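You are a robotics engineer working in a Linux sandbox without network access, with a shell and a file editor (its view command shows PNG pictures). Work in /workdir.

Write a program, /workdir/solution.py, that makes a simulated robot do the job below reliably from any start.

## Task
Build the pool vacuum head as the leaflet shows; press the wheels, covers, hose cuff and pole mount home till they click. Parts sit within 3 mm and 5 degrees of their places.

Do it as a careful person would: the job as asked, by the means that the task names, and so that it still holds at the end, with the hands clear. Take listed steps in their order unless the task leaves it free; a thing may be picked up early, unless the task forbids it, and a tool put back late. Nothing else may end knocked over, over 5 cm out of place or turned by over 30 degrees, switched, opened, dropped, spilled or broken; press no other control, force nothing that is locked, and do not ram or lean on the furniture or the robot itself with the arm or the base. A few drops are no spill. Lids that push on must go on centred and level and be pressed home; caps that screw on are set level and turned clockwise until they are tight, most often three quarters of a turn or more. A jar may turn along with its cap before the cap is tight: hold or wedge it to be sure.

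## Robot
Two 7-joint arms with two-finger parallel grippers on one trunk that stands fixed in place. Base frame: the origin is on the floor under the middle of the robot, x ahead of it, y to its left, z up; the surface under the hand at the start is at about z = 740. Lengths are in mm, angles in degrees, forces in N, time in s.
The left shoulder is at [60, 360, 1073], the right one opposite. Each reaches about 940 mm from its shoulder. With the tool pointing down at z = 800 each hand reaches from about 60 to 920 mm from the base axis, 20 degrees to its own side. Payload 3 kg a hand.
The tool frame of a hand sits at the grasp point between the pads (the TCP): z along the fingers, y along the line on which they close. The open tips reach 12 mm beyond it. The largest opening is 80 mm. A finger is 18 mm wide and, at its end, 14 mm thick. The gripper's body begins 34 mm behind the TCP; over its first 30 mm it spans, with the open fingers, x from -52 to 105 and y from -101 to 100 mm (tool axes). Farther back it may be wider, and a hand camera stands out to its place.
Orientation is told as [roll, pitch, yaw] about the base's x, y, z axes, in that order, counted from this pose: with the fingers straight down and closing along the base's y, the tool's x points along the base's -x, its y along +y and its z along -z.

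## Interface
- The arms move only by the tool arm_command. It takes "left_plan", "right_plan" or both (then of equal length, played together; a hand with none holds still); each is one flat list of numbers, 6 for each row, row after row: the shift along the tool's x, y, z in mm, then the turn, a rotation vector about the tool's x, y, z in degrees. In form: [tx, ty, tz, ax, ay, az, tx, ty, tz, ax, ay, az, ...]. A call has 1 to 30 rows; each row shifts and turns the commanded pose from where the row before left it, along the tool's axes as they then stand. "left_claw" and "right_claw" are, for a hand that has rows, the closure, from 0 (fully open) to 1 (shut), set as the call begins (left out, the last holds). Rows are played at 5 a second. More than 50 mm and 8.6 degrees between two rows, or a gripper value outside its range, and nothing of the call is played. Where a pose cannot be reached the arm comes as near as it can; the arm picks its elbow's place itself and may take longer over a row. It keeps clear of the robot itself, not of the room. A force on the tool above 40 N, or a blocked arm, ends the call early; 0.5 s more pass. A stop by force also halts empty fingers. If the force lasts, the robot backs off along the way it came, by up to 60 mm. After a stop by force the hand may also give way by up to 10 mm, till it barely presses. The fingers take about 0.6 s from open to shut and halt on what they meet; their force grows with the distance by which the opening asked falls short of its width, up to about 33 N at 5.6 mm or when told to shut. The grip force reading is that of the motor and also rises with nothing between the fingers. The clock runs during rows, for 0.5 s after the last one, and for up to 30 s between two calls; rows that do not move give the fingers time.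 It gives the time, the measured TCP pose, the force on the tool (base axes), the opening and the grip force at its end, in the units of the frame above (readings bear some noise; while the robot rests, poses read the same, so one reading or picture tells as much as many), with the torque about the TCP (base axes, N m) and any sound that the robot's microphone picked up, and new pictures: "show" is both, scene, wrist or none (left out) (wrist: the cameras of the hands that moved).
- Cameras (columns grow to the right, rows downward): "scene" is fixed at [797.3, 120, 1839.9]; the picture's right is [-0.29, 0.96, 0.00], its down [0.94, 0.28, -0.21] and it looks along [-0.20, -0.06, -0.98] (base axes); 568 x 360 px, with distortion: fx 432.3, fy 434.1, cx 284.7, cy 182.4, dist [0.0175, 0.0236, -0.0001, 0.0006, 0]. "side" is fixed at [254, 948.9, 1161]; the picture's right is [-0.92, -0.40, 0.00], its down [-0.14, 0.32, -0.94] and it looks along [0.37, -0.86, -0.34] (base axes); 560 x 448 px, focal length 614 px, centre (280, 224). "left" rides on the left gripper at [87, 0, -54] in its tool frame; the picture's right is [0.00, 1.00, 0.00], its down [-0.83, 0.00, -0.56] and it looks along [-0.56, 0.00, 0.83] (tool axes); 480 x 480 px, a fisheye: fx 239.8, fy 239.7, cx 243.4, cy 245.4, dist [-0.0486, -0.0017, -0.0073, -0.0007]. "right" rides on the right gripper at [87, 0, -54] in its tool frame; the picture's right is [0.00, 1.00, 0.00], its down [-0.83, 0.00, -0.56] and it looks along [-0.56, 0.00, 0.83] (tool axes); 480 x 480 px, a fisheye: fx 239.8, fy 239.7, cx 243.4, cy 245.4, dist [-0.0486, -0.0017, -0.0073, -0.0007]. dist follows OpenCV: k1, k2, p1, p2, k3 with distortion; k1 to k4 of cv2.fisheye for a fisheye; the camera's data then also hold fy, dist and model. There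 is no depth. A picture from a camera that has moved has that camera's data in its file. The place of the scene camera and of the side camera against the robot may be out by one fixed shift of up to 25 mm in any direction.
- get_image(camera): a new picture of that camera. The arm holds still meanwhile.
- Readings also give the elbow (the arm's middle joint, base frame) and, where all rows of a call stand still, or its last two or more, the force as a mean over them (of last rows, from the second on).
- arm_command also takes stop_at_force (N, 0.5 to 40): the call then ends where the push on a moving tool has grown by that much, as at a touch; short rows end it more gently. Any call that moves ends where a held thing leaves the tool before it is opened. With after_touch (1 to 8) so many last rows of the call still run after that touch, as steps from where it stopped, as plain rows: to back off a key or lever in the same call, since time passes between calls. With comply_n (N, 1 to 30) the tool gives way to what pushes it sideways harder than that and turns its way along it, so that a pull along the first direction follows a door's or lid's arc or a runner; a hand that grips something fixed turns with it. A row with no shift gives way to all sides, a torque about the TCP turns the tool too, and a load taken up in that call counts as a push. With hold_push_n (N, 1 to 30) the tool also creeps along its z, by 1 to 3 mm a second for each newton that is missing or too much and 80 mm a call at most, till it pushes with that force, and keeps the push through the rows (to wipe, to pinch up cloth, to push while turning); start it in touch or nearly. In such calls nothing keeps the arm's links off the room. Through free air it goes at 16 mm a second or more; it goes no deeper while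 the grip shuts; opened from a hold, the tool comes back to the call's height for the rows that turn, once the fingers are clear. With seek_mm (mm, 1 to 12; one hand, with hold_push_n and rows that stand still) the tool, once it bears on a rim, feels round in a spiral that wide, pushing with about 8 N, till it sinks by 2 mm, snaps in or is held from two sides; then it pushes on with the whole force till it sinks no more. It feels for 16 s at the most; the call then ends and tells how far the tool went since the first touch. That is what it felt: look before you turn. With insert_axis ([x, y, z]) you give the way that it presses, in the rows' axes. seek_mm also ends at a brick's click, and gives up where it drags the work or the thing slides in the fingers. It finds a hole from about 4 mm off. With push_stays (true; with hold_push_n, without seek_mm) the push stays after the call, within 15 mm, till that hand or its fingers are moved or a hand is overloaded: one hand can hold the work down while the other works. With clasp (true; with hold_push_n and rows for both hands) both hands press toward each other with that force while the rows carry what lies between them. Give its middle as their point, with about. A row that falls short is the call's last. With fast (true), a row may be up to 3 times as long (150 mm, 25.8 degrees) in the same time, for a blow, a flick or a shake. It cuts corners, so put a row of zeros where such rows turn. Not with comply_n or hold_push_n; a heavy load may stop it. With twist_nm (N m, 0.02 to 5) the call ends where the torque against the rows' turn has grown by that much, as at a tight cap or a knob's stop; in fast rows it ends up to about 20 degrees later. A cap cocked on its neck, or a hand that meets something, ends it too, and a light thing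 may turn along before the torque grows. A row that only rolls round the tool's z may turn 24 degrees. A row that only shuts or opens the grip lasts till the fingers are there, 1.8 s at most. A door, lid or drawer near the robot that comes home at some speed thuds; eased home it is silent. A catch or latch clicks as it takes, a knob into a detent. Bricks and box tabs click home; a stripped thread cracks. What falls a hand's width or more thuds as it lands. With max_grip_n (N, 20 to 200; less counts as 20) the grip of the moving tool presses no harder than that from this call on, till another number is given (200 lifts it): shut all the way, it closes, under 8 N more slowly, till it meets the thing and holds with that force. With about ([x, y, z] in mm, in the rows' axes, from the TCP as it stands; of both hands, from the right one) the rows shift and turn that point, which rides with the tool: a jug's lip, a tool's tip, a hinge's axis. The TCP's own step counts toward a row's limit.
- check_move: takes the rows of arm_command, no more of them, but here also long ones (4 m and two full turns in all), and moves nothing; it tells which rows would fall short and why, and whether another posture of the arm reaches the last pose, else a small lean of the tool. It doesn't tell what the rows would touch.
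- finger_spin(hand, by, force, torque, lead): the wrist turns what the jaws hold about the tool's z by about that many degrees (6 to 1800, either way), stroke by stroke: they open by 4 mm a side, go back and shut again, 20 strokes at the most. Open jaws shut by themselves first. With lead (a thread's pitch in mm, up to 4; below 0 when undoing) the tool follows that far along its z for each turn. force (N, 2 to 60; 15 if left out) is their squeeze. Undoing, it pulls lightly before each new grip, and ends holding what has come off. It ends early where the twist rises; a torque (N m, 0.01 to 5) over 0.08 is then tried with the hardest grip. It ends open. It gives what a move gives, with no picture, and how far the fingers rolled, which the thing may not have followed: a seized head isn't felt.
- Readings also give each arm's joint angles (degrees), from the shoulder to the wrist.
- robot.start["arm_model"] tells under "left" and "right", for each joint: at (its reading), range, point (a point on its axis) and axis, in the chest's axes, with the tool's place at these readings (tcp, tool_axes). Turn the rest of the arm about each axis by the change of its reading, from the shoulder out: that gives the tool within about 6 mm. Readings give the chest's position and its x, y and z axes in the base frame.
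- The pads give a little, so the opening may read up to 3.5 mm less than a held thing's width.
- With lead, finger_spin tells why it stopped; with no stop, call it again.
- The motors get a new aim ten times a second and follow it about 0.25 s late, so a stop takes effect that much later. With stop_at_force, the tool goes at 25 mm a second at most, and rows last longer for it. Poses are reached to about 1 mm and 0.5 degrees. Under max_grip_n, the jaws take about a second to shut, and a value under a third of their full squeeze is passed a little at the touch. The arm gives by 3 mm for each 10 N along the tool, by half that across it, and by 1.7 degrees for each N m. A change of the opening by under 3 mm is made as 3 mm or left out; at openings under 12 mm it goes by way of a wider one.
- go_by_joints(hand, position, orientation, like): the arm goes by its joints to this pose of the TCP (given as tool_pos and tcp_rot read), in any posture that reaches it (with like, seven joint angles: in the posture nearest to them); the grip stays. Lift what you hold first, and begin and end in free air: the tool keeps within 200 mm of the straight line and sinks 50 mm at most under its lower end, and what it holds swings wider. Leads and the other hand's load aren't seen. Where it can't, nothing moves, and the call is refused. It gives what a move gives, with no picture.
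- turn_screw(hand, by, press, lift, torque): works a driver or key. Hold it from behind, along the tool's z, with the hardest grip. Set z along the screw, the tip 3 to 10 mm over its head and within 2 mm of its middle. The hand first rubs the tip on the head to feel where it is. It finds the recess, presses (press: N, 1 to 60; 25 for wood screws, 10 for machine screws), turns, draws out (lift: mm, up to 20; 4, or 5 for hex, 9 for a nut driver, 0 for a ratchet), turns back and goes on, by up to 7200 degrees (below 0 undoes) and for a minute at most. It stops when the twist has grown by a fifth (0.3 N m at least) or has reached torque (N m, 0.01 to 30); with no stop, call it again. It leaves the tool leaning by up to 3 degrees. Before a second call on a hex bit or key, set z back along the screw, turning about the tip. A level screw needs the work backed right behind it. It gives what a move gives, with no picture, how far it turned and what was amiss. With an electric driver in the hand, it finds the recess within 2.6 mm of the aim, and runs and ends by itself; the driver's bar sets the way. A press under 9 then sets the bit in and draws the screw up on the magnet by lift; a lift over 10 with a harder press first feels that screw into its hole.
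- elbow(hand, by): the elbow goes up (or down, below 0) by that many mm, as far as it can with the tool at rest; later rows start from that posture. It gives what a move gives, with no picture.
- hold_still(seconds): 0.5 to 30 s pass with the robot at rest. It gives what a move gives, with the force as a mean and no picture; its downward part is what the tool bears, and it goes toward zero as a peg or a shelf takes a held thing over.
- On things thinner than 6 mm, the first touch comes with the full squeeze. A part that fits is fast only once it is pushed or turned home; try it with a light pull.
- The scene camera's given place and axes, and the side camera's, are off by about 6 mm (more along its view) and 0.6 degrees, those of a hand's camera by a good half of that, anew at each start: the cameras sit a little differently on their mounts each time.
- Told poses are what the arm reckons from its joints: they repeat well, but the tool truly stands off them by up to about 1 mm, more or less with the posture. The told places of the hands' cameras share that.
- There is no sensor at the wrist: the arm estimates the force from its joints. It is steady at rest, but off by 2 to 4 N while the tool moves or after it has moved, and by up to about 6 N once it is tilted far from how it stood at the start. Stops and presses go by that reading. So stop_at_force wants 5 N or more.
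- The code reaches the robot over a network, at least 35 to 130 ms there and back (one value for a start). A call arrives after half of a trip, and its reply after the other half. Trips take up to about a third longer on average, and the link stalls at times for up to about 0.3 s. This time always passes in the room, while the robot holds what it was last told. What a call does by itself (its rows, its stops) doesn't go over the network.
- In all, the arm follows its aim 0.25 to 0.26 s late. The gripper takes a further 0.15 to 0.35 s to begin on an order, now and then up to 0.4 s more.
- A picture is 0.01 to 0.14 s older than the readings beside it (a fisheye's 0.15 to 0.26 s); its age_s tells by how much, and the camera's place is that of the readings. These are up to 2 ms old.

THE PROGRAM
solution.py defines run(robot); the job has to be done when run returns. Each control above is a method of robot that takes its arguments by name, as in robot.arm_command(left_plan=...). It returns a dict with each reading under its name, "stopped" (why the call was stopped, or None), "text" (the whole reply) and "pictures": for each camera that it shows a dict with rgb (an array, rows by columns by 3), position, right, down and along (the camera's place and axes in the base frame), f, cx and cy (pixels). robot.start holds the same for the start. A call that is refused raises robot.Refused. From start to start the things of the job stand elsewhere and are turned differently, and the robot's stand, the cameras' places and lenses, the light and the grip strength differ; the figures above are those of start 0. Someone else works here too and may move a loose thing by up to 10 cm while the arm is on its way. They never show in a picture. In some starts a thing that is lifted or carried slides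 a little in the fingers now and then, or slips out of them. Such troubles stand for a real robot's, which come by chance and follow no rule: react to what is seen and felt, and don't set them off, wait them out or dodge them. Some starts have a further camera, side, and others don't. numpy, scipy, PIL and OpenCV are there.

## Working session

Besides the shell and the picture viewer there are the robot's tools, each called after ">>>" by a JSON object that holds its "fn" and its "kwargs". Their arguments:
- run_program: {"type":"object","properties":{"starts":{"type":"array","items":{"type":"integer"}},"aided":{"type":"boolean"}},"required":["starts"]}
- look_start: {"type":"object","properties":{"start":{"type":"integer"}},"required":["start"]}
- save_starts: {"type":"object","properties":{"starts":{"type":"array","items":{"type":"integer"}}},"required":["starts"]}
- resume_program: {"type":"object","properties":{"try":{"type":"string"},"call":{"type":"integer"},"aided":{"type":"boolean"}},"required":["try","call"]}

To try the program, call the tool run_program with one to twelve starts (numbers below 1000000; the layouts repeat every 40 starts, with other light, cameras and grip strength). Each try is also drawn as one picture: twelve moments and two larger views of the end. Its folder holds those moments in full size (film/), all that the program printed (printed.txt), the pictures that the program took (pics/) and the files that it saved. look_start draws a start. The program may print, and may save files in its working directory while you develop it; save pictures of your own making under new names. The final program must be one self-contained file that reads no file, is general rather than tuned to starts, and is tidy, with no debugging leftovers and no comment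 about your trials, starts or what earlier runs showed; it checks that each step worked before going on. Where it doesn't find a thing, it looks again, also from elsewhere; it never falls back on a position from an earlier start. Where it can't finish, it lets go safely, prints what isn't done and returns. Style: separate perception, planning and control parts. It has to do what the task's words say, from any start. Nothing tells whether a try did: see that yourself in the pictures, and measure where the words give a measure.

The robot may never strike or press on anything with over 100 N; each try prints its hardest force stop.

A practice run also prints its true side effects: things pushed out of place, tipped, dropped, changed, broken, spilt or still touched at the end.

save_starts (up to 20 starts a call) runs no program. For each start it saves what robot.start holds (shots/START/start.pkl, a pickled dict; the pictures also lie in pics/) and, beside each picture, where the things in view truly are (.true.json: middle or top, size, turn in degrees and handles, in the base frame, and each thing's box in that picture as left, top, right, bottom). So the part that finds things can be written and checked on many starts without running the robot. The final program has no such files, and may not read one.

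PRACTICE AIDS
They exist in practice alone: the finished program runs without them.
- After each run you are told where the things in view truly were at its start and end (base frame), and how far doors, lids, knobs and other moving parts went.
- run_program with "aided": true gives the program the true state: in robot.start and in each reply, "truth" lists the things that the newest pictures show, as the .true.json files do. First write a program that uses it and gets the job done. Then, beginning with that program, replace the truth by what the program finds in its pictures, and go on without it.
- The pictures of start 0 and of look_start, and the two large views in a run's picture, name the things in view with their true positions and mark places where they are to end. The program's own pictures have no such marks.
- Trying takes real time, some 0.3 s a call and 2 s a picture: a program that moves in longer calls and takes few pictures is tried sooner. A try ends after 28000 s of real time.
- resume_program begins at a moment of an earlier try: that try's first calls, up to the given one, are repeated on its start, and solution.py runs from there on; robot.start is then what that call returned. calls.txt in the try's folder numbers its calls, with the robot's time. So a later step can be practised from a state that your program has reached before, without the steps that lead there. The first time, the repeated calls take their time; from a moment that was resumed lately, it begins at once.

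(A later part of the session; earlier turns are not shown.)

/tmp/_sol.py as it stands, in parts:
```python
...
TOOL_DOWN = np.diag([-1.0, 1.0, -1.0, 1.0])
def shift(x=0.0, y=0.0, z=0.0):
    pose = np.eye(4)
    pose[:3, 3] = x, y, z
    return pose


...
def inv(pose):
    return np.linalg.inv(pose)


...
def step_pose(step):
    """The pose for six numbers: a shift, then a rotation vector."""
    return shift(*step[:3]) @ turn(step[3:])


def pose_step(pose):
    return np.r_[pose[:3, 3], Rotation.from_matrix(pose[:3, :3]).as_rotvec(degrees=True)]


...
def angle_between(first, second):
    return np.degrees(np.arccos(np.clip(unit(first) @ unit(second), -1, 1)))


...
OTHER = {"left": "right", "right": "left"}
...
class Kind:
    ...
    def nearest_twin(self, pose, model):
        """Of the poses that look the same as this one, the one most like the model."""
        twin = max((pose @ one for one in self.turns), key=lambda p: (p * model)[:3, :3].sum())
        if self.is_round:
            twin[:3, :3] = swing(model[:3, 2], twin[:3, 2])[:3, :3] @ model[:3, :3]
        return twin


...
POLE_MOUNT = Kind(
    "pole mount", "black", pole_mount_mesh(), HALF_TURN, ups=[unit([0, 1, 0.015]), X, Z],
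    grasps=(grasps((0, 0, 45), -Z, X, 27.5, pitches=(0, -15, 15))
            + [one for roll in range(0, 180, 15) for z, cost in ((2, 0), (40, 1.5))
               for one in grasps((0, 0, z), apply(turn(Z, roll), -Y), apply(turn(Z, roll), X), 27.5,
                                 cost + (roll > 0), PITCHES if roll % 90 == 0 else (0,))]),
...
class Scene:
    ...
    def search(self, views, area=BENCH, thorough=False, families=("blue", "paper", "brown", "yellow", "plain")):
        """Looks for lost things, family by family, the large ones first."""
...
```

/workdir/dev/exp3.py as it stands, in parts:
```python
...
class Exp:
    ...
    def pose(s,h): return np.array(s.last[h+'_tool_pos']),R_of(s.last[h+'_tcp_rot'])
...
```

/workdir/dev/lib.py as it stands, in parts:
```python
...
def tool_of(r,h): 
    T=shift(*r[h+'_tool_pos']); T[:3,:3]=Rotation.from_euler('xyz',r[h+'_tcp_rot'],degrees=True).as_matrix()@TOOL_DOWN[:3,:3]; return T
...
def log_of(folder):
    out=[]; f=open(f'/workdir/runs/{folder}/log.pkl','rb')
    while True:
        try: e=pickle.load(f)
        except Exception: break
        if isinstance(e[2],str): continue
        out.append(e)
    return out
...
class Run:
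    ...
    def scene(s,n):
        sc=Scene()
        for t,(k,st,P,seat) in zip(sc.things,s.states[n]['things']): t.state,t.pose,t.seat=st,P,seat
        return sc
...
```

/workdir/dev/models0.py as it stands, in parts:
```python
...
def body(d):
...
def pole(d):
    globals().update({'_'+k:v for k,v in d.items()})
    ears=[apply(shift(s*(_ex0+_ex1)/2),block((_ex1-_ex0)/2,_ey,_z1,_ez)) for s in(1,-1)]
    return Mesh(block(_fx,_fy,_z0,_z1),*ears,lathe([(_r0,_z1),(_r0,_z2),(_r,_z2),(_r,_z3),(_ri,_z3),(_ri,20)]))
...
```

```bash
cd /workdir/dev; cat > t.py <<'E'
from lib import *
for s,ns in ((48,(376,378,382,386,390)),(55,(360,362,366,370,374)),(58,(383,385,389)),(61,(377,379)),(63,(498,500,504,508,512,519,542,544,548)),(53,(397,399,403))):
    R=Run(f'015_start{s}')
    for n in ns:
        r=R.log[n][2]; tr=r['truth']; tr=tr['things'] if isinstance(tr,dict) else tr
        sc=R.scene(n); pole=sc.things[-1]; body=sc.body
        tp=next((t for t in tr if t['name']=='pole mount'),None); tb=next(t for t in tr if 'body' in t['name'])
        if s==48 and n==376: print(tp,tb)
        yaw=lambda P: np.degrees(np.arctan2(P[1,0],P[0,0]))
        w=lambda a:(a+90)%180-90
        rel=inv(body.pose)@pole.pose
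        print(s,n,'pole err',np.round(pole.pose[:3,3]-tp['centre'],1),'yaw err %.1f'%w(yaw(pole.pose)-tp['yaw']),'tilt',tp.get('tilt'),'%.1f'%angle_between(pole.pose[:3,2],Z),'| body err',np.round(body.pose[:2,3]-tb['centre'][:2],1),'%.1f'%w(yaw(body.pose)-tb['yaw']),'yaw',tb['yaw'],'| true rel yaw %.1f'%w(tp['yaw']-tb['yaw']), 'est rel yaw %.1f'%w(yaw(rel)))
E
python t.py
```

```text
{'name': 'pole mount', 'centre': [652.0, 0.0, 878.0], 'size': [40.0, 28.0, 100.0], 'yaw': -89.0, 'tilt': 0, 'foot_top_z': [828.0, 929.0]} {'name': 'vacuum head body', 'centre': [610.0, 0.0, 755.0], 'size': [300.0, 160.0, 30.0], 'yaw': -90.0, 'tilt': 0, 'foot_top_z': [740.0, 770.0]}
48 376 pole err [ 0.6 -0.2  1.5] yaw err -0.7 tilt 0 0.1 | body err [-0.5 -0.8] 0.2 yaw -90.0 | true rel yaw 1.0 est rel yaw 0.1
48 378 pole err [ 0.3 -0.4  0.3] yaw err -0.6 tilt 0 0.1 | body err [-0.2 -0.6] 0.3 yaw -90.0 | true rel yaw 1.0 est rel yaw 0.2
48 382 pole err [-1.  -0.5  0.3] yaw err -0.9 tilt 1 0.7 | body err [-0.5 -0.4] 0.3 yaw -90.0 | true rel yaw 1.0 est rel yaw -0.2
48 386 pole err [3.5 0.4 0.9] yaw err -1.0 tilt 6 3.9 | body err [-0.7 -0.5] 0.1 yaw -90.0 | true rel yaw 1.0 est rel yaw -0.1
48 390 pole err [-0.7 -0.3  0.6] yaw err -0.2 tilt 11 10.7 | body err [-0.7 -0.3] 0.2 yaw -90.0 | true rel yaw 2.0 est rel yaw 1.6
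55 360 pole err [-0.8 -0.5  1.2] yaw err 0.2 tilt 0 0.2 | body err [-0.4  0.5] 0.2 yaw 144.0 | true rel yaw 0.0 est rel yaw 0.0
55 362 pole err [-0.   0.3  1.1] yaw err 0.6 tilt 0 0.2 | body err [-0.3  0.5] 0.3 yaw 144.0 | true rel yaw 0.0 est rel yaw 0.3
55 366 pole err [-1.3 -1.3  0.7] yaw err 0.6 tilt 0 2.4 | body err [-0.3  0.5] 0.2 yaw 144.0 | true rel yaw 0.0 est rel yaw 0.4
55 370 pole err [-1.3 -1.9 -0.4] yaw err -0.1 tilt 4 0.3 | body err [0.3 0.5] 0.5 yaw 144.0 | true rel yaw 1.0 est rel yaw 0.4
55 374 pole err [-0.5 -0.2  1. ] yaw err 0.1 tilt 5 4.6 | body err [-0.1  0.2] 0.0 yaw 145.0 | true rel yaw 0.0 est rel yaw 0.1
58 383 pole err [ 0.4 -0.9  0.7] yaw err -0.8 tilt 1 0.9 | body err [1.3 0.3] 0.1 yaw -180.0 | true rel yaw 0.0 est rel yaw -0.9
58 385 pole err [ 0.8 -0.7  0.8] yaw err -0.4 tilt 0 0.3 | body err [1.3 0.5] 0.1 yaw -180.0 | true rel yaw 1.0 est rel yaw 0.5
58 389 pole err [0.3 0.1 0.9] yaw err -0.0 tilt 1 0.5 | body err [1.3 0.4] 0.2 yaw -180.0 | true rel yaw 0.0 est rel yaw -0.2
61 377 pole err [-0.8  0.8  0.7] yaw err 0.4 tilt 0 0.3 | body err [-1.1  1.3] -0.2 yaw 90.0 | true rel yaw 0.0 est rel yaw 0.7
61 379 pole err [-0.9  0.6  1.2] yaw err -0.4 tilt 0 0.3 | body err [-1.1  1.1] -0.3 yaw 90.0 | true rel yaw 0.0 est rel yaw -0.1
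63 498 pole err [0.  0.4 0.6] yaw err -0.4 tilt 1 0.5 | body err [-0.1 -0. ] -0.3 yaw -91.0 | true rel yaw 1.0 est rel yaw 0.9
63 500 pole err [0. 0. 1.] yaw err 0.5 tilt 1 0.3 | body err [ 0.1 -0. ] -0.2 yaw -91.0 | true rel yaw -1.0 est rel yaw -0.3
63 504 pole err [-0.3 -0.2  0.9] yaw err -0.6 tilt 0 0.7 | body err [-0.2  0.1] -0.3 yaw -91.0 | true rel yaw 0.0 est rel yaw -0.3
63 508 pole err [-1.9 -0.2  1.1] yaw err -1.2 tilt 4 2.8 | body err [-1.   0.8] 0.3 yaw -91.0 | true rel yaw 1.0 est rel yaw -0.6
63 512 pole err [-2.3 -0.1  1.2] yaw err -2.3 tilt 6 4.1 | body err [-0.5  0.3] 0.3 yaw -90.0 | true rel yaw 2.0 est rel yaw -0.6
63 519 pole err [-1.8 -0.   0.5] yaw err -0.1 tilt 5 3.3 | body err [-0.4  0. ] -0.2 yaw -88.0 | true rel yaw 0.0 est rel yaw 0.1
63 542 pole err [-0.4 -0.5  0.9] yaw err 1.1 tilt 0 0.3 | body err [-0.9 -0. ] -0.7 yaw -88.0 | true rel yaw -12.0 est rel yaw -10.2
63 544 pole err [ 0.4 -0.1  1.4] yaw err 8.8 tilt 0 1.1 | body err [-0.5 -1. ] -0.2 yaw -88.0 | true rel yaw -2.0 est rel yaw 7.0
63 548 pole err [-1.  -0.1 -0.1] yaw err 5.7 tilt 1 0.8 | body err [-0.4 -0.7] -0.2 yaw -88.0 | true rel yaw -9.0 est rel yaw -3.0
53 397 pole err [ 0.  -0.2  0.3] yaw err 0.2 tilt 0 0.2 | body err [0.6 0.4] 0.2 yaw 91.0 | true rel yaw 1.0 est rel yaw 1.0
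53 399 pole err [-0.1  0.4  1. ] yaw err 0.0 tilt 0 0.2 | body err [0.4 0.6] 0.3 yaw 91.0 | true rel yaw 0.0 est rel yaw -0.3
53 403 pole err [-0.1  0.7  0.6] yaw err 0.1 tilt 0 0.3 | body err [0.3 0.6] 0.2 yaw 91.0 | true rel yaw 1.0 est rel yaw 0.8
```

```bash
cd /workdir/dev; cat > t.py <<'E'
from lib import *
for s,a,b in ((48,376,393),(55,360,377),(58,383,392),(61,377,382),(63,498,517),(53,397,403)):
    R=Run(f'015_start{s}'); print('==',s)
    for n in range(a,b+1):
        name,k,r,_=R.log[n]; st=R.states[n-1] if not r['pictures'] else R.states[n]
        h=next(iter(st['holds'])); g=st['holds'][h][0]; T=tool_of(r,h); P=T@inv(g); B=st['things'][0][2]
        seat=POLE_MOUNT.nearest_twin(B@POLE_MOUNT.seats[0],P); rel=inv(seat@shift(z=-50))@P@shift(z=-50)
        sg=np.sign((seat[:3,0]@B[:3,0]))
        st6=pose_step(rel)*[sg,sg,1,sg,sg,1]
        F=B[:3,:3].T@r[h+'_wrist_force']; Tq=B[:3,:3].T@r[h+'_ft_torque']
        kind='look' if r['pictures'] else 'seek' if 'seek_mm' in k else 'move%s'%k.get('stop_at_force')
        print(n,f'{kind:7}','STOP' if r['stopped'] else '    ','base',np.round(st6,1),'F',np.round(F,1),'T',np.round(Tq,2), 't %.1f'%r['clock'])
E
python t.py | sed 's/  */ /g'
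```

```text
== 48
376 look base [-0.2 -1. 76.6 -0.1 -0. 0.1] F [-0.5 -1.6 0.9] T [ 0.15 -0.04 0.07] t 872.6
377 move7 base [ 0.1 -0.3 15.6 -0.1 -0. 0.1] F [ 0.7 -2. -0.1] T [0.2 0.07 0.19] t 876.0
378 look base [ 0.1 -0.6 15.3 -0.1 0.1 0.2] F [ 0.9 -1.9 -0. ] T [0.19 0.09 0.18] t 876.8
379 move7 base [-0.1 -0.6 11.3 -0.1 0.1 0.2] F [ 1.3 -1.9 -0. ] T [0.16 0.07 0.21] t 877.9
380 move6 STOP base [ 0.1 1.3 9.8 0.3 -0.2 0.3] F [ 0.6 -1.6 0.8] T [ 0.12 -0.05 0.17] t 880.0
381 move12.0 base [ 0.6 1.1 12.7 0.2 -0.2 0.2] F [ 0.1 -1.3 -0.6] T [ 0.05 -0.1 0.03] t 881.0
382 look base [ 0.6 1.1 12.2 0.7 -0.2 -0.2] F [-0. -1.3 -0.6] T [ 0.05 -0.11 0.03] t 881.9
383 move6 STOP base [ 0.3 0.1 8.9 -0.2 -0. -0.1] F [ 0.3 -1. -1.1] T [ 0.02 -0.04 0.16] t 884.9
384 seek base [-2.6 3.7 7.2 0.2 1. -1.4] F [-6.2 0.2 8.1] T [ 0.01 0.27 -0.02] t 902.1
385 move12.0 base [ 2.2 2.6 7.2 -0.2 0.3 -1. ] F [-3.6 -1.4 0.3] T [0.06 0.06 0.04] t 903.2
386 look base [-0.2 0.8 8.9 -3.9 0.4 -0.1] F [-3.7 -1.8 0.3] T [0.04 0.08 0.03] t 904.0
387 move6 STOP base [ 0.1 -0.2 9.5 0. 0.1 -0.4] F [-0.2 -1.2 2.1] T [0.07 0.35 0.04] t 907.3
388 seek base [-1.6 1.8 7.6 0. 0.2 -0.9] F [-1.2 -1.1 4.6] T [-0.06 0.21 0.04] t 924.5
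389 move12.0 base [-0.7 0.8 8.3 0. -0.1 -1. ] F [-2.4 -0.7 -1.7] T [0.21 0.31 0.06] t 925.6
390 look base [ 0.3 -11.3 9.4 -10.6 0.1 1.6] F [-2.5 -1.4 -1.6] T [0.15 0.27 0.04] t 926.5
391 move6 STOP base [ 1.4 0.1 9.2 -0.1 -0.4 0.4] F [-0.9 -0.9 1. ] T [0.07 0.02 0.03] t 930.4
392 seek STOP base [ 1.5 2.3 1.6 0.4 -0.1 -0.1] F [-0.9 -1.8 1.9] T [ 0.16 -0.1 0.01] t 933.4
393 move22 STOP base [ 0.3 3.9 0.3 0.7 -0.1 -0.1] F [-0.8 -3.6 1.3] T [ 0.23 0.05 -0.02] t 936.4
== 55
360 look base [-0. -0.6 75. 0.2 0.2 0. ] F [-0.8 -0.3 -0.8] T [ 0.1 -0.17 0.16] t 790.3
361 move7 base [-0.5 0.3 15.8 0.2 0.2 0. ] F [ 0.8 -0.1 -0.6] T [-0.15 0.2 0.32] t 793.5
362 look base [-0.4 0.5 15.9 0.2 0.2 0.3] F [ 0.9 0. -0.4] T [-0.15 0.21 0.33] t 794.2
363 move7 base [ 0.3 -0. 11.1 -0.3 -0.3 0.3] F [ 0. -0.4 -0. ] T [-0.01 -0.11 0.27] t 795.3
364 move6 STOP base [-0.6 -0.6 10. 0.2 0.1 -0.3] F [-0.8 -0.4 -0.5] T [ 0.06 -0.15 0.16] t 797.5
365 move12.0 base [-0.7 -0.2 13.1 0.2 0.2 -0.3] F [-1.6 0.1 -2.8] T [-0.06 -0.04 0.05] t 798.4
366 look base [-0.5 3.2 12.5 2.5 0. 0.4] F [-1.6 -0. -2.9] T [-0.03 -0.04 0.05] t 799.2
367 move6 STOP base [ 0.4 -0.2 8.9 -0.2 0.2 0. ] F [-0.5 0.3 0. ] T [0.01 0.04 0.13] t 801.8
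368 seek base [-0.9 -0.2 7. -0.1 0.4 -1. ] F [-2.3 2. 8.1] T [ 0.21 -0.24 -0.01] t 819.0
369 move12.0 base [-0.7 -0. 7.5 -0.1 0.5 -0.8] F [-1.4 -1. -1.6] T [0.16 0.02 0.03] t 820.0
370 look base [ 1.5 1.9 9.5 0.2 -0.2 0.4] F [-0.2 -0.4 -1.2] T [ 0.2 -0.23 -0.05] t 820.7
371 move6 STOP base [ 0.1 0.4 7.8 0.2 -0.1 0.4] F [ 0.2 -0.5 -0.6] T [ 0.1 0.2 -0.01] t 823.8
372 seek base [-2.7 -0.7 7.6 -0.5 0.3 0.1] F [-0.2 -1.8 3.8] T [-0.1 0.1 0.23] t 840.9
373 move12.0 base [-2.1 1.3 8.1 0. 0.1 0.1] F [-0. -0.6 -2.1] T [ 0.08 -0.1 0.06] t 841.9
374 look base [-0.1 -3.6 9.7 -4.6 -0.1 0. ] F [ 0.1 -0.7 -2.1] T [ 0.11 -0.08 0.07] t 842.6
375 move6 STOP base [ 0.5 -1.4 9.6 -0.2 0. 0. ] F [ 0.3 0.6 -1.5] T [-0.04 0.14 0.09] t 845.8
376 seek STOP base [ 2.6 0.7 2. 0.3 0.1 -0.2] F [1.1 0.2 0. ] T [-0.05 0.06 0.09] t 851.8
377 move22 STOP base [ 2.7 0.2 0.8 -0.1 0.1 -0.2] F [0.5 1.7 1.3] T [-0.05 -0.02 -0.01] t 854.6
== 58
383 look base [-1.1 2. 74.7 0.9 -0.2 -0.9] F [-1.5 0.4 -1.8] T [ 0.1 -0.29 -0.06] t 857.8
384 move7 base [ 0.6 -0.9 15.3 -0.1 -0.2 0.1] F [-2.5 0.5 -1.2] T [-0.09 -0.27 0.02] t 861.0
385 look base [ 0.6 -1. 15.6 -0.3 -0.1 0.5] F [-2.5 0.5 -1.3] T [-0.1 -0.27 0.03] t 861.7
386 move7 base [-0.9 -0.4 11.2 -0.1 0.3 -0. ] F [-1. 1.1 -1.7] T [ 0.1 -0.13 0.14] t 862.7
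387 move6 STOP base [ 0.9 0.7 10. 0.2 -0.4 -0. ] F [-1.8 1. -0.6] T [-0.01 -0.19 0.03] t 864.8
388 move12.0 base [ 1.1 0.4 13.6 0.1 -0.3 -0. ] F [-1.2 1.1 -3.3] T [-0.06 -0.23 -0.02] t 865.7
389 look base [ 1.6 0.6 12.8 0.3 -0.3 -0.2] F [-1.1 1. -3.3] T [-0.05 -0.22 -0.01] t 866.5
390 move6 STOP base [-0.7 0.3 9.2 0.1 0.3 0.1] F [-1. 1. -1.1] T [-0.1 -0.11 -0.04] t 869.0
391 seek STOP base [ 2.9 0.7 1.6 0.6 0.4 -0.5] F [-0.9 2.4 -1.5] T [-0.14 -0.14 0.03] t 875.4
392 move22 STOP base [ 2.1 0.6 0. 0.4 0.2 -0.5] F [-1.6 1.6 -3.2] T [-0.34 -0.39 0.05] t 878.3
== 61
377 look base [ 0.4 -0.5 75.6 -0.2 -0.2 0.7] F [ 0.1 0.6 -0.2] T [ 0. -0.16 -0.04] t 860.0
378 move7 base [ 0.2 0.7 16.1 0.1 0.2 0.2] F [-0.6 1.1 -0.6] T [ 0.08 -0.2 -0.04] t 863.2
379 look base [ 0.1 1.1 16.1 0.2 0.3 -0.1] F [-0.7 1.1 -0.4] T [ 0.08 -0.21 -0.04] t 864.0
380 move7 base [-0.3 -0.4 11.8 -0.2 -0. -0.1] F [-0.3 1.5 0.4] T [ 0. -0.14 -0.06] t 865.0
381 move6 STOP base [ 0.1 -0.6 2. -0.2 -0.1 -0.1] F [0.2 0.3 1.3] T [ 0.1 -0.11 -0.04] t 868.6
382 move22 STOP base [ 0.8 -2.1 0.6 -0.5 -0.1 -0.2] F [ 1.6 -0.6 1.1] T [-0.13 -0.32 -0.01] t 871.7
== 63
498 look base [-0.8 -0.9 75.3 -0.1 0.4 0.9] F [-1.2 -0.1 -2.5] T [ 0.25 -0.14 -0.07] t 1134.7
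499 move7 base [ 0.5 -0. 15.5 -0. -0.3 -0.1] F [-1. -1.9 -2.4] T [0.33 0.01 0.02] t 1138.0
500 look base [ 0.2 0.1 15.5 0.1 -0.4 -0.3] F [-1. -2. -2.3] T [0.32 0.01 0.03] t 1138.7
501 move7 base [-1.1 0.1 12.2 0.1 0.4 -0.3] F [-2.5 0. -2.1] T [ 0.1 -0.11 -0.04] t 1139.8
502 move6 STOP base [ 0.7 -0.5 9.6 -0.3 -0.1 0.2] F [ 0.6 -0.5 -1.9] T [0.16 0.11 0.05] t 1142.0
503 move12.0 base [ 1.2 0.1 12.6 0.1 -0.4 0.2] F [-2.4 0.4 -2.9] T [ 0.07 -0.15 -0.14] t 1143.0
504 look base [ 1.6 -0.4 12.3 -0.6 -0.4 -0.3] F [-2.4 0.5 -3. ] T [ 0.07 -0.14 -0.14] t 1143.7
505 move6 STOP base [-0.5 -0.4 9.4 -0.2 0.3 -0.4] F [-1.7 -2.7 -1.1] T [ 0.33 -0.09 -0.07] t 1146.7
506 seek base [-1.8 -0.1 7.1 -0.1 0.3 -2.5] F [ 0.7 -3.8 7. ] T [0.37 0.25 0.03] t 1163.8
507 move12.0 base [-1.2 -0.6 6.9 -0.1 0.5 -2.8] F [-4.1 -0.8 -1.5] T [ 0.39 0.29 -0.02] t 1164.8
508 look base [ 0.4 -0.4 8.6 2.8 0.1 -0.6] F [-4. -0.5 -1.4] T [ 0.4 0.28 -0.02] t 1165.6
509 move6 STOP base [ 0.7 0.3 9.2 -0.1 -0.1 -0.3] F [-4.3 -1.1 -0.4] T [ 0.08 0.04 -0.09] t 1168.6
510 seek base [-0.6 -2.1 7.9 0.1 -1. -2.3] F [ 2.4 -4.5 6.1] T [ 0.45 -0.61 -0.07] t 1185.8
511 move12.0 base [-0.6 -1.8 7.8 0.2 -0.8 -2. ] F [1.9 1.5 0.4] T [ 0.2 -0.27 -0.11] t 1186.8
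512 look base [-0.2 -0.5 8.8 3.9 -1.4 -0.5] F [1.9 1.5 0.1] T [ 0.19 -0.28 -0.1 ] t 1187.6
513 move6 STOP base [-1.2 -1.3 9.6 -0.2 -0.3 -0.2] F [ 1.7 -1.6 -1.5] T [ 0.22 -0.24 -0.09] t 1190.4
514 seek STOP base [ 0.2 -4.6 3.7 0. 0.4 -2.7] F [-1.8 -0.2 -1.8] T [ 0.24 -0.09 0.01] t 1206.8
515 move22 STOP base [-0.6 -3.1 2.2 0.3 0.8 -2.8] F [-2. 0.4 -0.1] T [ 0.15 -0.07 -0.18] t 1211.1
516 move31 STOP base [ 0.1 -3.4 2.8 0. 0.4 -2.4] F [-2.8 -0.7 1.7] T [ 0.23 -0.21 -0.27] t 1217.0
517 move35 STOP base [-0.6 -0.5 1.8 0.3 0.4 -2.6] F [ 0.2 -1.8 1.3] T [ 0.18 -0.17 -0.09] t 1222.9
== 53
397 look base [ 0.1 -0.3 75.4 0. 0.2 1. ] F [-1.1 -0.5 0.5] T [ 0.02 -0.19 0.02] t 894.8
398 move7 base [-0.1 1.1 15.7 0.1 0.2 -0. ] F [-0.1 -0.1 1.5] T [ 0.05 -0.13 0.13] t 898.0
399 look base [-0.4 0.4 15.8 -0.1 0.2 -0.3] F [-0.1 0. 1.6] T [ 0.05 -0.12 0.15] t 898.8
400 move7 base [-0.6 -0.4 11.5 -0.1 0.2 -0.3] F [-0.2 -0.5 1.1] T [ 0.03 -0.09 0.08] t 899.8
401 move6 STOP base [ 0.1 -1.1 9.4 -0.4 -0.2 0.3] F [-0.1 -0.1 1.6] T [-0.01 -0.08 0.06] t 901.9
402 move12.0 base [ 0.3 -1. 12.7 -0.4 -0.2 0.3] F [ 0.4 -0.4 -0.3] T [ 0.13 0.05 -0.2 ] t 902.8
403 look base [ 0.2 -0.9 12.5 -0.2 -0.1 0.8] F [ 0.4 -0.4 -0.4] T [ 0.14 0.05 -0.18] t 903.6
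```

```bash
cd /workdir/dev; cat > t.py <<'E'
from lib import *
def track(log):
    cmd={}; out=[]
    for n,e in enumerate(log):
        name,k,r=e[:3]
        if name=='start':
            cmd={h:tool_of(r,h) for h in OTHER}; continue
        if name=='go_by_joints':
            h=k['hand']; T=shift(*k['position']); T[:3,:3]=Rotation.from_euler('xyz',k['orientation'],degrees=True).as_matrix(); cmd[h]=T@TOOL_DOWN
            out.append((n,h,'joints',None,cmd[h],tool_of(r,h),r)); continue
        for h in OTHER:
            if h+'_plan' in k:
                b=cmd[h]
                for row in np.reshape(k[h+'_plan'],(-1,6)): cmd[h]=cmd[h]@step_pose(row)
                if r['stopped']: cmd[h]=tool_of(r,h)
                out.append((n,h,'stop' if r['stopped'] else 'move' if np.any(k[h+'_plan']) else 'still',b,cmd[h],tool_of(r,h),r))
    return out
def wv(a,b): return np.r_[(b-a)[:3,3],pose_step(b@inv(a))[3:]]
if __name__=='__main__':
  for s,a,b in ((58,380,390),(63,495,505),(55,357,367),(58,20,60)):
    log=log_of(f'015_start{s}'); print('==',s)
    for n,h,kind,before,cmd,meas,r in track(log):
        if a<=n<=b: print(n,h[0],kind,'moved',np.round(wv(before,cmd),1) if before is not None else '','w',np.round(wv(cmd,meas),2),'q',r[h+'_joint angles'])
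E
python t.py | sed 's/  */ /g'; python - <<'E'
import pickle
f=open('/workdir/runs/015_start58/log.pkl','rb')
for i in range(388): e=pickle.load(f)
print(e[2]['text'])
E
```

```text
== 58
380 l joints moved w [-0.4 0. -0.5 0.01 -0.22 -0.1 ] q [-10.5, -43.5, -20.3, 162.0, -15.9, 60.5, 12.3]
381 r joints moved w [ 0.04 -0.14 0.14 -0.04 0.29 -0.07] q [25.1, 16.5, 18.2, 120.7, 49.9, 32.7, -7.8]
382 r joints moved w [ 0.01 -0.61 0.4 0.08 0.32 -0.02] q [21.1, 22.0, 10.0, 111.9, -5.3, 46.8, -56.2]
383 r still moved [ 0. 0. 0. -0. 0. -0.] w [-0.19 -0.51 0.2 -0.12 -0.18 -0.02] q [21.4, 21.9, 9.8, 112.1, -5.8, 46.5, -55.7]
384 r move moved [ -1.4 0.7 -58.8 0.9 -0.1 0.9] w [-0.37 -0. -0.4 0.03 -0.02 0.12] q [21.2, 27.7, 9.8, 113.5, -6.6, 38.9, -56.3]
385 r still moved [0. 0. 0. 0. 0. 0.] w [-0.37 -0. -0.3 0.03 0.08 0.02] q [21.2, 27.7, 9.8, 113.5, -6.6, 39.0, -56.3]
386 r move moved [ 0.3 -0.6 -4.2 -0.3 -0.1 -0.5] w [ 0.08 0.25 -0.52 0.11 -0.19 -0.03] q [21.6, 28.2, 9.4, 113.5, -7.1, 38.3, -55.3]
387 r stop moved [-0.6 -0.4 -1.7 -0.2 0.5 -0. ] w [ 0. 0. 0. -0. 0. 0.] q [21.5, 28.4, 9.5, 113.2, -7.0, 39.1, -55.5]
388 r move moved [ 0. 0. 3.5 -0. 0. 0. ] w [-0.3 0.1 0.1 0.1 -0.1 -0. ] q [21.4, 28.0, 9.6, 113.2, -6.8, 39.4, -55.5]
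389 r still moved [ 0. 0. 0. -0. 0. 0.] w [-0.3 0.1 -0.1 0.1 0. -0. ] q [21.4, 28.1, 9.6, 113.2, -6.9, 39.4, -55.5]
390 r stop moved [ 1. 0.1 -3.7 0.3 -0.6 0.3] w [ 0. 0. 0. 0. 0. -0.] q [21.3, 28.4, 9.5, 113.4, -7.1, 38.3, -55.8]
== 63
495 l joints moved w [-0. 0.6 -0.2 -0.12 -0.19 -0. ] q [-10.6, -43.4, -20.4, 161.8, -15.6, 60.5, 12.1]
496 r joints moved w [ 0.01 0.27 -0.27 0.39 -0.2 0.09] q [18.1, 29.2, 10.2, 100.8, 29.4, 49.4, -46.1]
497 r joints moved w [-0.2 0.21 -0.27 0.2 0. 0.16] q [34.4, 49.1, 7.0, 69.2, -18.6, 51.7, 49.9]
498 r still moved [ 0. 0. 0. -0. 0. 0.] w [-0.1 0.01 -0.07 0.2 0. 0.16] q [34.4, 49.1, 7.0, 69.3, -18.5, 51.7, 49.9]
499 r move moved [ 0.8 -0.3 -59.4 -0.4 -0.1 -0.9] w [-0.06 0.28 -0.46 -0.14 0.04 0.04] q [35.4, 54.5, 5.4, 68.3, -19.5, 47.8, 52.3]
500 r still moved [ 0. 0. 0. 0. -0. -0.] w [-0.06 0.18 -0.26 -0.14 0.04 0.04] q [35.4, 54.5, 5.4, 68.3, -19.5, 47.8, 52.3]
501 r move moved [ 0.1 -0.4 -4.1 0.4 0.1 0.3] w [-0.1 0.54 0.59 0.27 -0.03 -0.23] q [35.0, 54.6, 5.7, 68.7, -19.1, 46.9, 52.1]
502 r stop moved [-0.2 -0.5 -2. -0.2 0.3 0.2] w [ 0. 0. 0. -0. -0. -0.] q [35.0, 55.0, 5.7, 68.4, -19.2, 47.3, 51.5]
503 r move moved [ 0. 0. 3.5 -0. -0. -0. ] w [ 0. -0. -0.5 -0.3 -0.39 0.02] q [35.3, 54.6, 5.4, 68.6, -19.5, 47.4, 51.7]
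504 r still moved [ 0. 0. 0. -0. -0. -0.] w [ 0. -0. -0.6 -0.2 -0.39 0.05] q [35.3, 54.6, 5.4, 68.6, -19.5, 47.4, 51.8]
505 r stop moved [-0.6 1. -3.5 0.5 -0.8 -0.1] w [ 0. 0. 0. -0. 0. -0.] q [35.3, 54.4, 5.4, 69.6, -19.6, 45.8, 52.2]
== 55
357 l joints moved w [-0.5 0.6 0.2 -0.09 -0.05 0.1 ] q [-10.6, -43.5, -20.3, 161.9, -15.7, 60.7, 12.3]
358 r joints moved w [-0.37 0.15 0.4 0.16 -0.1 -0.17] q [12.5, 17.7, 16.8, 118.8, 27.4, 42.9, 22.6]
359 r joints moved w [0.35 0.13 0.3 0.18 0.06 0.04] q [26.7, 17.9, 16.9, 118.9, -7.1, 44.4, -6.4]
360 r still moved [ 0. 0. 0. 0. -0. -0.] w [ 0.15 0.13 -0.1 0.1 0.12 -0.06] q [26.7, 17.9, 16.9, 118.9, -7.1, 44.3, -6.3]
361 r move moved [ -0.3 -1. -59.1 0.3 0. -0. ] w [ 0.2 0.12 -0.24 -0.17 0.09 -0.01] q [27.7, 24.2, 15.3, 119.8, -10.0, 37.4, -4.4]
362 r still moved [ 0. 0. 0. 0. 0. -0.] w [ 0.1 0.02 -0.24 -0.17 0.09 -0.01] q [27.7, 24.2, 15.4, 119.8, -10.0, 37.4, -4.4]
363 r move moved [ 0.1 0.2 -4.5 0.3 0. -0.3] w [-0.06 -0.48 -0.52 0.23 0.16 0.27] q [27.4, 24.6, 15.5, 120.2, -9.7, 36.3, -4.8]
364 r stop moved [ 0.9 0.5 -1.6 -0.4 0.1 -0.3] w [ 0. 0. 0. -0. 0. -0.] q [28.0, 25.0, 15.1, 119.6, -10.2, 36.8, -3.7]
365 r move moved [ 0. 0. 3.5 -0. 0. -0. ] w [-0.2 -0.3 -0.4 -0.06 -0.08 0. ] q [27.9, 24.6, 15.2, 119.6, -10.1, 37.2, -3.8]
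366 r still moved [ 0. 0. 0. -0. 0. -0.] w [-0.2 -0.3 -0.5 -0.06 -0.08 0. ] q [27.9, 24.7, 15.2, 119.6, -10.1, 37.2, -3.8]
367 r stop moved [-1.8 -0.6 -4.1 2. -1.8 -0.4] w [ 0. 0. 0. -0. -0. 0.] q [27.7, 24.2, 15.0, 122.0, -10.3, 32.6, -3.3]
== 58
20 r still moved [0. 0. 0. 0. 0. 0.] w [ 0.1 0. 0. 0.1 -0. -0.1] q [13.4, 31.2, 8.4, 77.6, -4.5, 71.4, 22.2]
21 r joints moved w [ 0.5 0.6 0.3 -0.1 -0. 0.1] q [-6.5, 23.0, 1.8, 90.1, -0.8, 66.9, -4.6]
22 r still moved [0. 0. 0. 0. 0. 0.] w [ 0. 0.1 0.2 -0.1 0. -0. ] q [-6.6, 22.9, 1.8, 90.2, -0.8, 66.8, -4.7]
23 r joints moved w [-0.8 -0.3 -0.1 -0.1 -0.2 0.1] q [-3.2, -10.7, -7.5, 133.9, -1.7, 56.5, -9.7]
24 r still moved [0. 0. 0. 0. 0. 0.] w [ 0. 0. -0.4 -0. -0. 0.1] q [-3.2, -10.5, -7.5, 133.7, -1.6, 56.7, -9.8]
25 r joints moved w [-0.3 -0.1 -0.7 0.1 0.1 -0.3] q [-6.1, -45.6, -10.8, 161.4, -8.5, 64.0, -9.6]
26 r still moved [0. 0. 0. 0. 0. 0.] w [-0.2 -0.1 0.4 0. -0.1 0.2] q [-6.0, -45.7, -10.9, 161.3, -8.6, 64.1, -10.0]
27 r joints moved w [-0.2 0.65 0.29 -0.03 -0.14 0.21] q [22.4, 28.4, 7.5, 107.3, -5.2, 44.5, 88.7]
28 r still moved [ 0. 0. 0. 0. 0. -0.] w [-0.1 0.25 -0.11 -0.03 -0.14 0.21] q [22.4, 28.5, 7.5, 107.3, -5.2, 44.4, 88.7]
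29 r joints moved w [-0.03 0.26 0.09 0.03 0.14 0.11] q [22.5, 36.7, 13.4, 94.0, -10.3, 50.5, 5.9]
30 r still moved [0. 0. 0. 0. 0. 0.] w [-0.13 0.36 0.19 0.03 0.14 0.01] q [22.5, 36.7, 13.4, 94.1, -10.2, 50.5, 6.0]
31 r joints moved w [ 0.06 -0.26 -0.11 0.03 -0.22 -0.09] q [25.8, 28.9, 13.6, 107.3, -9.4, 44.6, -79.4]
32 r still moved [ 0. 0. 0. 0. 0. -0.] w [ 0.16 -0.26 -0.01 0.11 -0.17 -0.19] q [25.8, 29.0, 13.6, 107.3, -9.4, 44.6, -79.3]
33 r joints moved w [ 0.2 -0.2 -0.3 0.04 -0.14 0. ] q [-10.6, -43.3, -20.2, 161.9, -15.7, 60.4, 12.2]
34 l joints moved w [-0.1 -0.22 -0.11 0.03 -0.14 -0.16] q [26.3, 30.0, 14.0, 105.6, -9.9, 45.5, -79.3]
35 l still moved [ 0. 0. 0. -0. 0. -0.] w [ 0.2 0.28 -0.01 0.03 -0.14 -0.06] q [26.2, 30.0, 14.0, 105.6, -9.9, 45.5, -79.3]
36 l joints moved w [0.04 0.06 0.09 0.03 0.22 0.04] q [24.8, 37.6, 11.7, 92.3, -8.9, 51.3, 5.2]
37 l still moved [0. 0. 0. 0. 0. 0.] w [-0.06 -0.04 0.29 0.03 0.22 -0.06] q [24.8, 37.5, 11.7, 92.3, -9.0, 51.3, 5.1]
38 l joints moved w [-0.64 0.31 -0.41 -0.14 -0.03 0.24] q [22.9, 29.3, 7.9, 105.9, -5.4, 45.1, 89.2]
39 l still moved [ 0. 0. 0. -0. 0. 0.] w [-0.64 0.11 -0.41 -0.14 -0.03 0.14] q [22.9, 29.4, 7.9, 105.9, -5.4, 45.1, 89.1]
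40 l joints moved w [ 0.35 0.47 0.35 0.07 -0.07 -0. ] q [-0.1, 36.3, 6.2, 103.4, -5.7, 40.6, -175.8]
41 l still moved [ 0. 0. 0. -0. -0. 0.] w [ 0.35 0.47 0.25 0.07 -0.07 -0. ] q [-0.1, 36.3, 6.1, 103.4, -5.7, 40.6, -175.8]
42 l still moved [ 0. 0. 0. -0. -0. 0.] w [ 0.35 0.47 0.25 0.07 -0.07 -0. ] q [-0.1, 36.3, 6.2, 103.4, -5.7, 40.6, -175.8]
43 l move moved [ -0.7 -0.8 -44.8 -0.1 -0.2 0. ] w [-0.14 1.01 -0.01 0.14 0.16 -0. ] q [1.2, 41.3, 4.6, 102.6, -5.2, 36.5, -176.0]
44 l still moved [ 0. 0. 0. 0. -0. 0.] w [-0.14 0.51 0.29 0.14 0.16 -0. ] q [1.3, 41.3, 4.6, 102.6, -5.3, 36.5, -176.0]
45 l move moved [ 0.9 -0.2 -29.3 -0.2 -0.9 0. ] w [-0.05 -0.16 0.08 -0.16 0.2 -0. ] q [1.0, 44.9, 4.8, 101.8, -5.6, 32.8, -175.9]
46 l still moved [ 0. 0. 0. -0. 0. -0.] w [ 0.15 0.54 0.08 0.23 -0.04 0. ] q [1.3, 44.8, 4.5, 101.9, -6.0, 32.6, -175.5]
47 l still moved [ 0. 0. 0. -0. 0. -0.] w [ 0.15 0.54 0.08 0.23 -0.04 0. ] q [1.3, 44.8, 4.5, 101.9, -6.0, 32.6, -175.5]
48 l move moved [ 0. 0.3 75. -0. 0. -0. ] w [-0. 0.54 -0.12 0.23 -0.04 0. ] q [-0.1, 35.9, 6.1, 104.4, -5.8, 39.0, -175.6]
49 l joints moved w [-0.3 -0.06 -0.24 0.1 0.14 -0.14] q [1.9, 13.6, 19.5, 144.2, 83.5, 37.3, -145.7]
50 r joints moved w [ 0.23 0.05 -0.25 0.01 0.1 -0.24] q [-14.6, -30.4, -2.7, 157.0, -16.5, 48.6, 17.9]
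51 r joints moved w [-0.53 -0.06 -0.17 -0.27 -0.16 0.1 ] q [-26.1, 23.3, 49.1, 142.9, -20.1, 12.1, 35.5]
52 r joints moved w [-0.1 0.6 0.12 -0.31 -0.3 -0.1 ] q [-29.3, 45.1, 66.6, 138.4, -15.4, -0.5, 37.0]
53 r still moved [ 0. 0. 0. 0. -0. -0.] w [ 0.2 0.5 0.22 -0.1 0. -0.2 ] q [-29.6, 45.4, 66.8, 138.4, -15.3, -0.2, 37.0]
54 l still moved [ 0. 0. 0. -0. -0. 0.] w [-0.3 0.34 -0.14 0.11 0.14 -0.24] q [1.9, 13.6, 19.5, 144.2, 83.4, 37.3, -145.6]
55 r move moved [ -0.3 33.7 -33.1 -0.4 0. 0.1] w [-0.19 0.54 -0.64 0.39 -0.04 -0.16] q [-18.2, 48.4, 58.9, 133.3, -14.4, -4.0, 36.7]
56 l still moved [ 0. 0. 0. -0. -0. 0.] w [-0.3 0.34 -0.14 0.11 0.14 -0.24] q [1.9, 13.6, 19.5, 144.2, 83.4, 37.3, -145.6]
56 r still moved [0. 0. 0. 0. 0. 0.] w [-0.19 0.34 -0.54 0.29 -0.04 -0.26] q [-18.2, 48.4, 58.9, 133.3, -14.4, -4.0, 36.7]
57 r move moved [ 0.1 17. -20. 1.1 0. 0.1] w [-0.07 0.11 0.67 -0.11 0.23 -0.13] q [-13.7, 51.5, 55.8, 130.3, -14.2, -5.7, 35.9]
58 r still moved [ 0. 0. 0. -0. -0. -0.] w [ 0.03 0.01 0.57 -0.01 0.23 -0.14] q [-13.7, 51.5, 55.8, 130.3, -14.2, -5.7, 35.9]
59 r still moved [ 0. 0. 0. -0. -0. -0.] w [ 0.03 0.01 0.57 -0.11 0.23 -0.13] q [-13.7, 51.5, 55.8, 130.3, -14.2, -5.7, 35.9]
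60 l still moved [ 0. 0. 0. -0. -0. 0.] w [-0.3 0.34 -0.14 0.11 0.14 -0.24] q [1.9, 13.6, 19.5, 144.2, 83.4, 37.3, -145.6]
clock: 862.7
left_tool_pos: [329.6, 519.7, 1029.5]
left_tcp_rot: [-0.1, -0.1, 29.8]
left_wrist_force: [-0.2, 1.2, 0.6]
left_ft_torque: [-0.23, -0.14, -0.01]
left_finger_gap: 39.4
left_grasp_force: 0.1
left_joint angles: [-10.5, -43.5, -20.3, 162.0, -15.8, 60.5, 12.2]
left_elbow: [-104.0, 359.1, 1355.1]
right_tool_pos: [588.5, -46.4, 859.1]
right_tcp_rot: [-0.5, -0.3, 90.7]
right_wrist_force: [1.0, -1.1, -1.7]
right_ft_torque: [-0.1, 0.13, 0.14]
right_finger_gap: 26.9
right_grasp_force: 35.3
right_joint angles: [21.6, 28.2, 9.4, 113.5, -7.1, 38.3, -55.3]
right_elbow: [261.1, -266.0, 1313.2]
right joints allow a turn about the tool's z of: [210.0, -180.0]
chest position: [-0.0, -0.1, 1073.2]
chest axes: [[1.0, 0.0, 0.0], [0.0, 1.0, 0.0], [0.0, 0.0, 1.0]]
```

```bash
cd /workdir/runs; cat > /workdir/dev/ins.py <<'E'
import sys,glob,re,collections
tab=collections.defaultdict(list)
for pat in sys.argv[1:]:
  for d in sorted(glob.glob(f'/workdir/runs/{pat}_start*')):
    kind=None; cur=None
    for l in open(d+'/trace.txt'):
        m=re.search(r'PICK (.*)',l)
        if m: kind=m.group(1).strip(); cur=None
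        if 'INSERT' in l: cur=[]; tab[kind].append(cur)
        if cur is None: continue
        m=re.search(r"'touch': (\d+)\} to goal .* part in body (.*)",l)
        if m and "'pace': 1.0" in l: cur.append('t' if m.group(1)=='6' else 'p')
        if ' seek ' in l: cur.append('S' if 'stopped' in l else 's')
        if 'snap' in l: cur.append('!')
        if 'SETBACK' in l: cur.append('X'); cur=None
for k,v in tab.items(): print(k,dict(collections.Counter(''.join(c).replace('!p','!') for c in v)))
E
python /workdir/dev/ins.py 014 015; python - <<'E'
import pickle,collections,re,glob
c=collections.Counter()
for d in glob.glob('/workdir/runs/01[45]_start*/log.pkl'):
    f=open(d,'rb')
    while True:
        try: e=pickle.load(f)
        except Exception: break
        if isinstance(e[2],dict) and e[2].get('stopped'): c[re.sub(r'[\d.]+','N',e[2]['stopped']).replace('left hand','H').replace('right hand','H')]+=1
for k,v in c.items(): print(v,k)
E
```

```text
wheel {'t!': 19, '!t': 28, 'X': 1}
weight {'X': 16, 't': 38, 'tX': 1, 'ttststsX': 1, 'tt': 3, 'ttS': 1, 'tts': 1}
cover {'X': 8, 't!': 12, 'tt!': 4, 'tts!': 1}
hose cuff {'tp!X': 1, 't!': 4, 'tp!': 2}
pole mount {'ttststS!': 3, 'tX': 1, 'ttS!': 1, 't!': 1, 'ttststSpppX': 1}
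205 stopped in row N (H): the force on the tool changed by as much as was asked; the commanded pose now lies on the row's line, as far along as the tool got
6 stopped in row N (H): it sank and bears again, or is held from two sides; the commanded pose is now the measured one
8 stopped in row N (H): the held thing left the tool; the commanded pose is now the measured one
7 stopped (H): the held thing left the tool; the commanded pose is now the measured one
```

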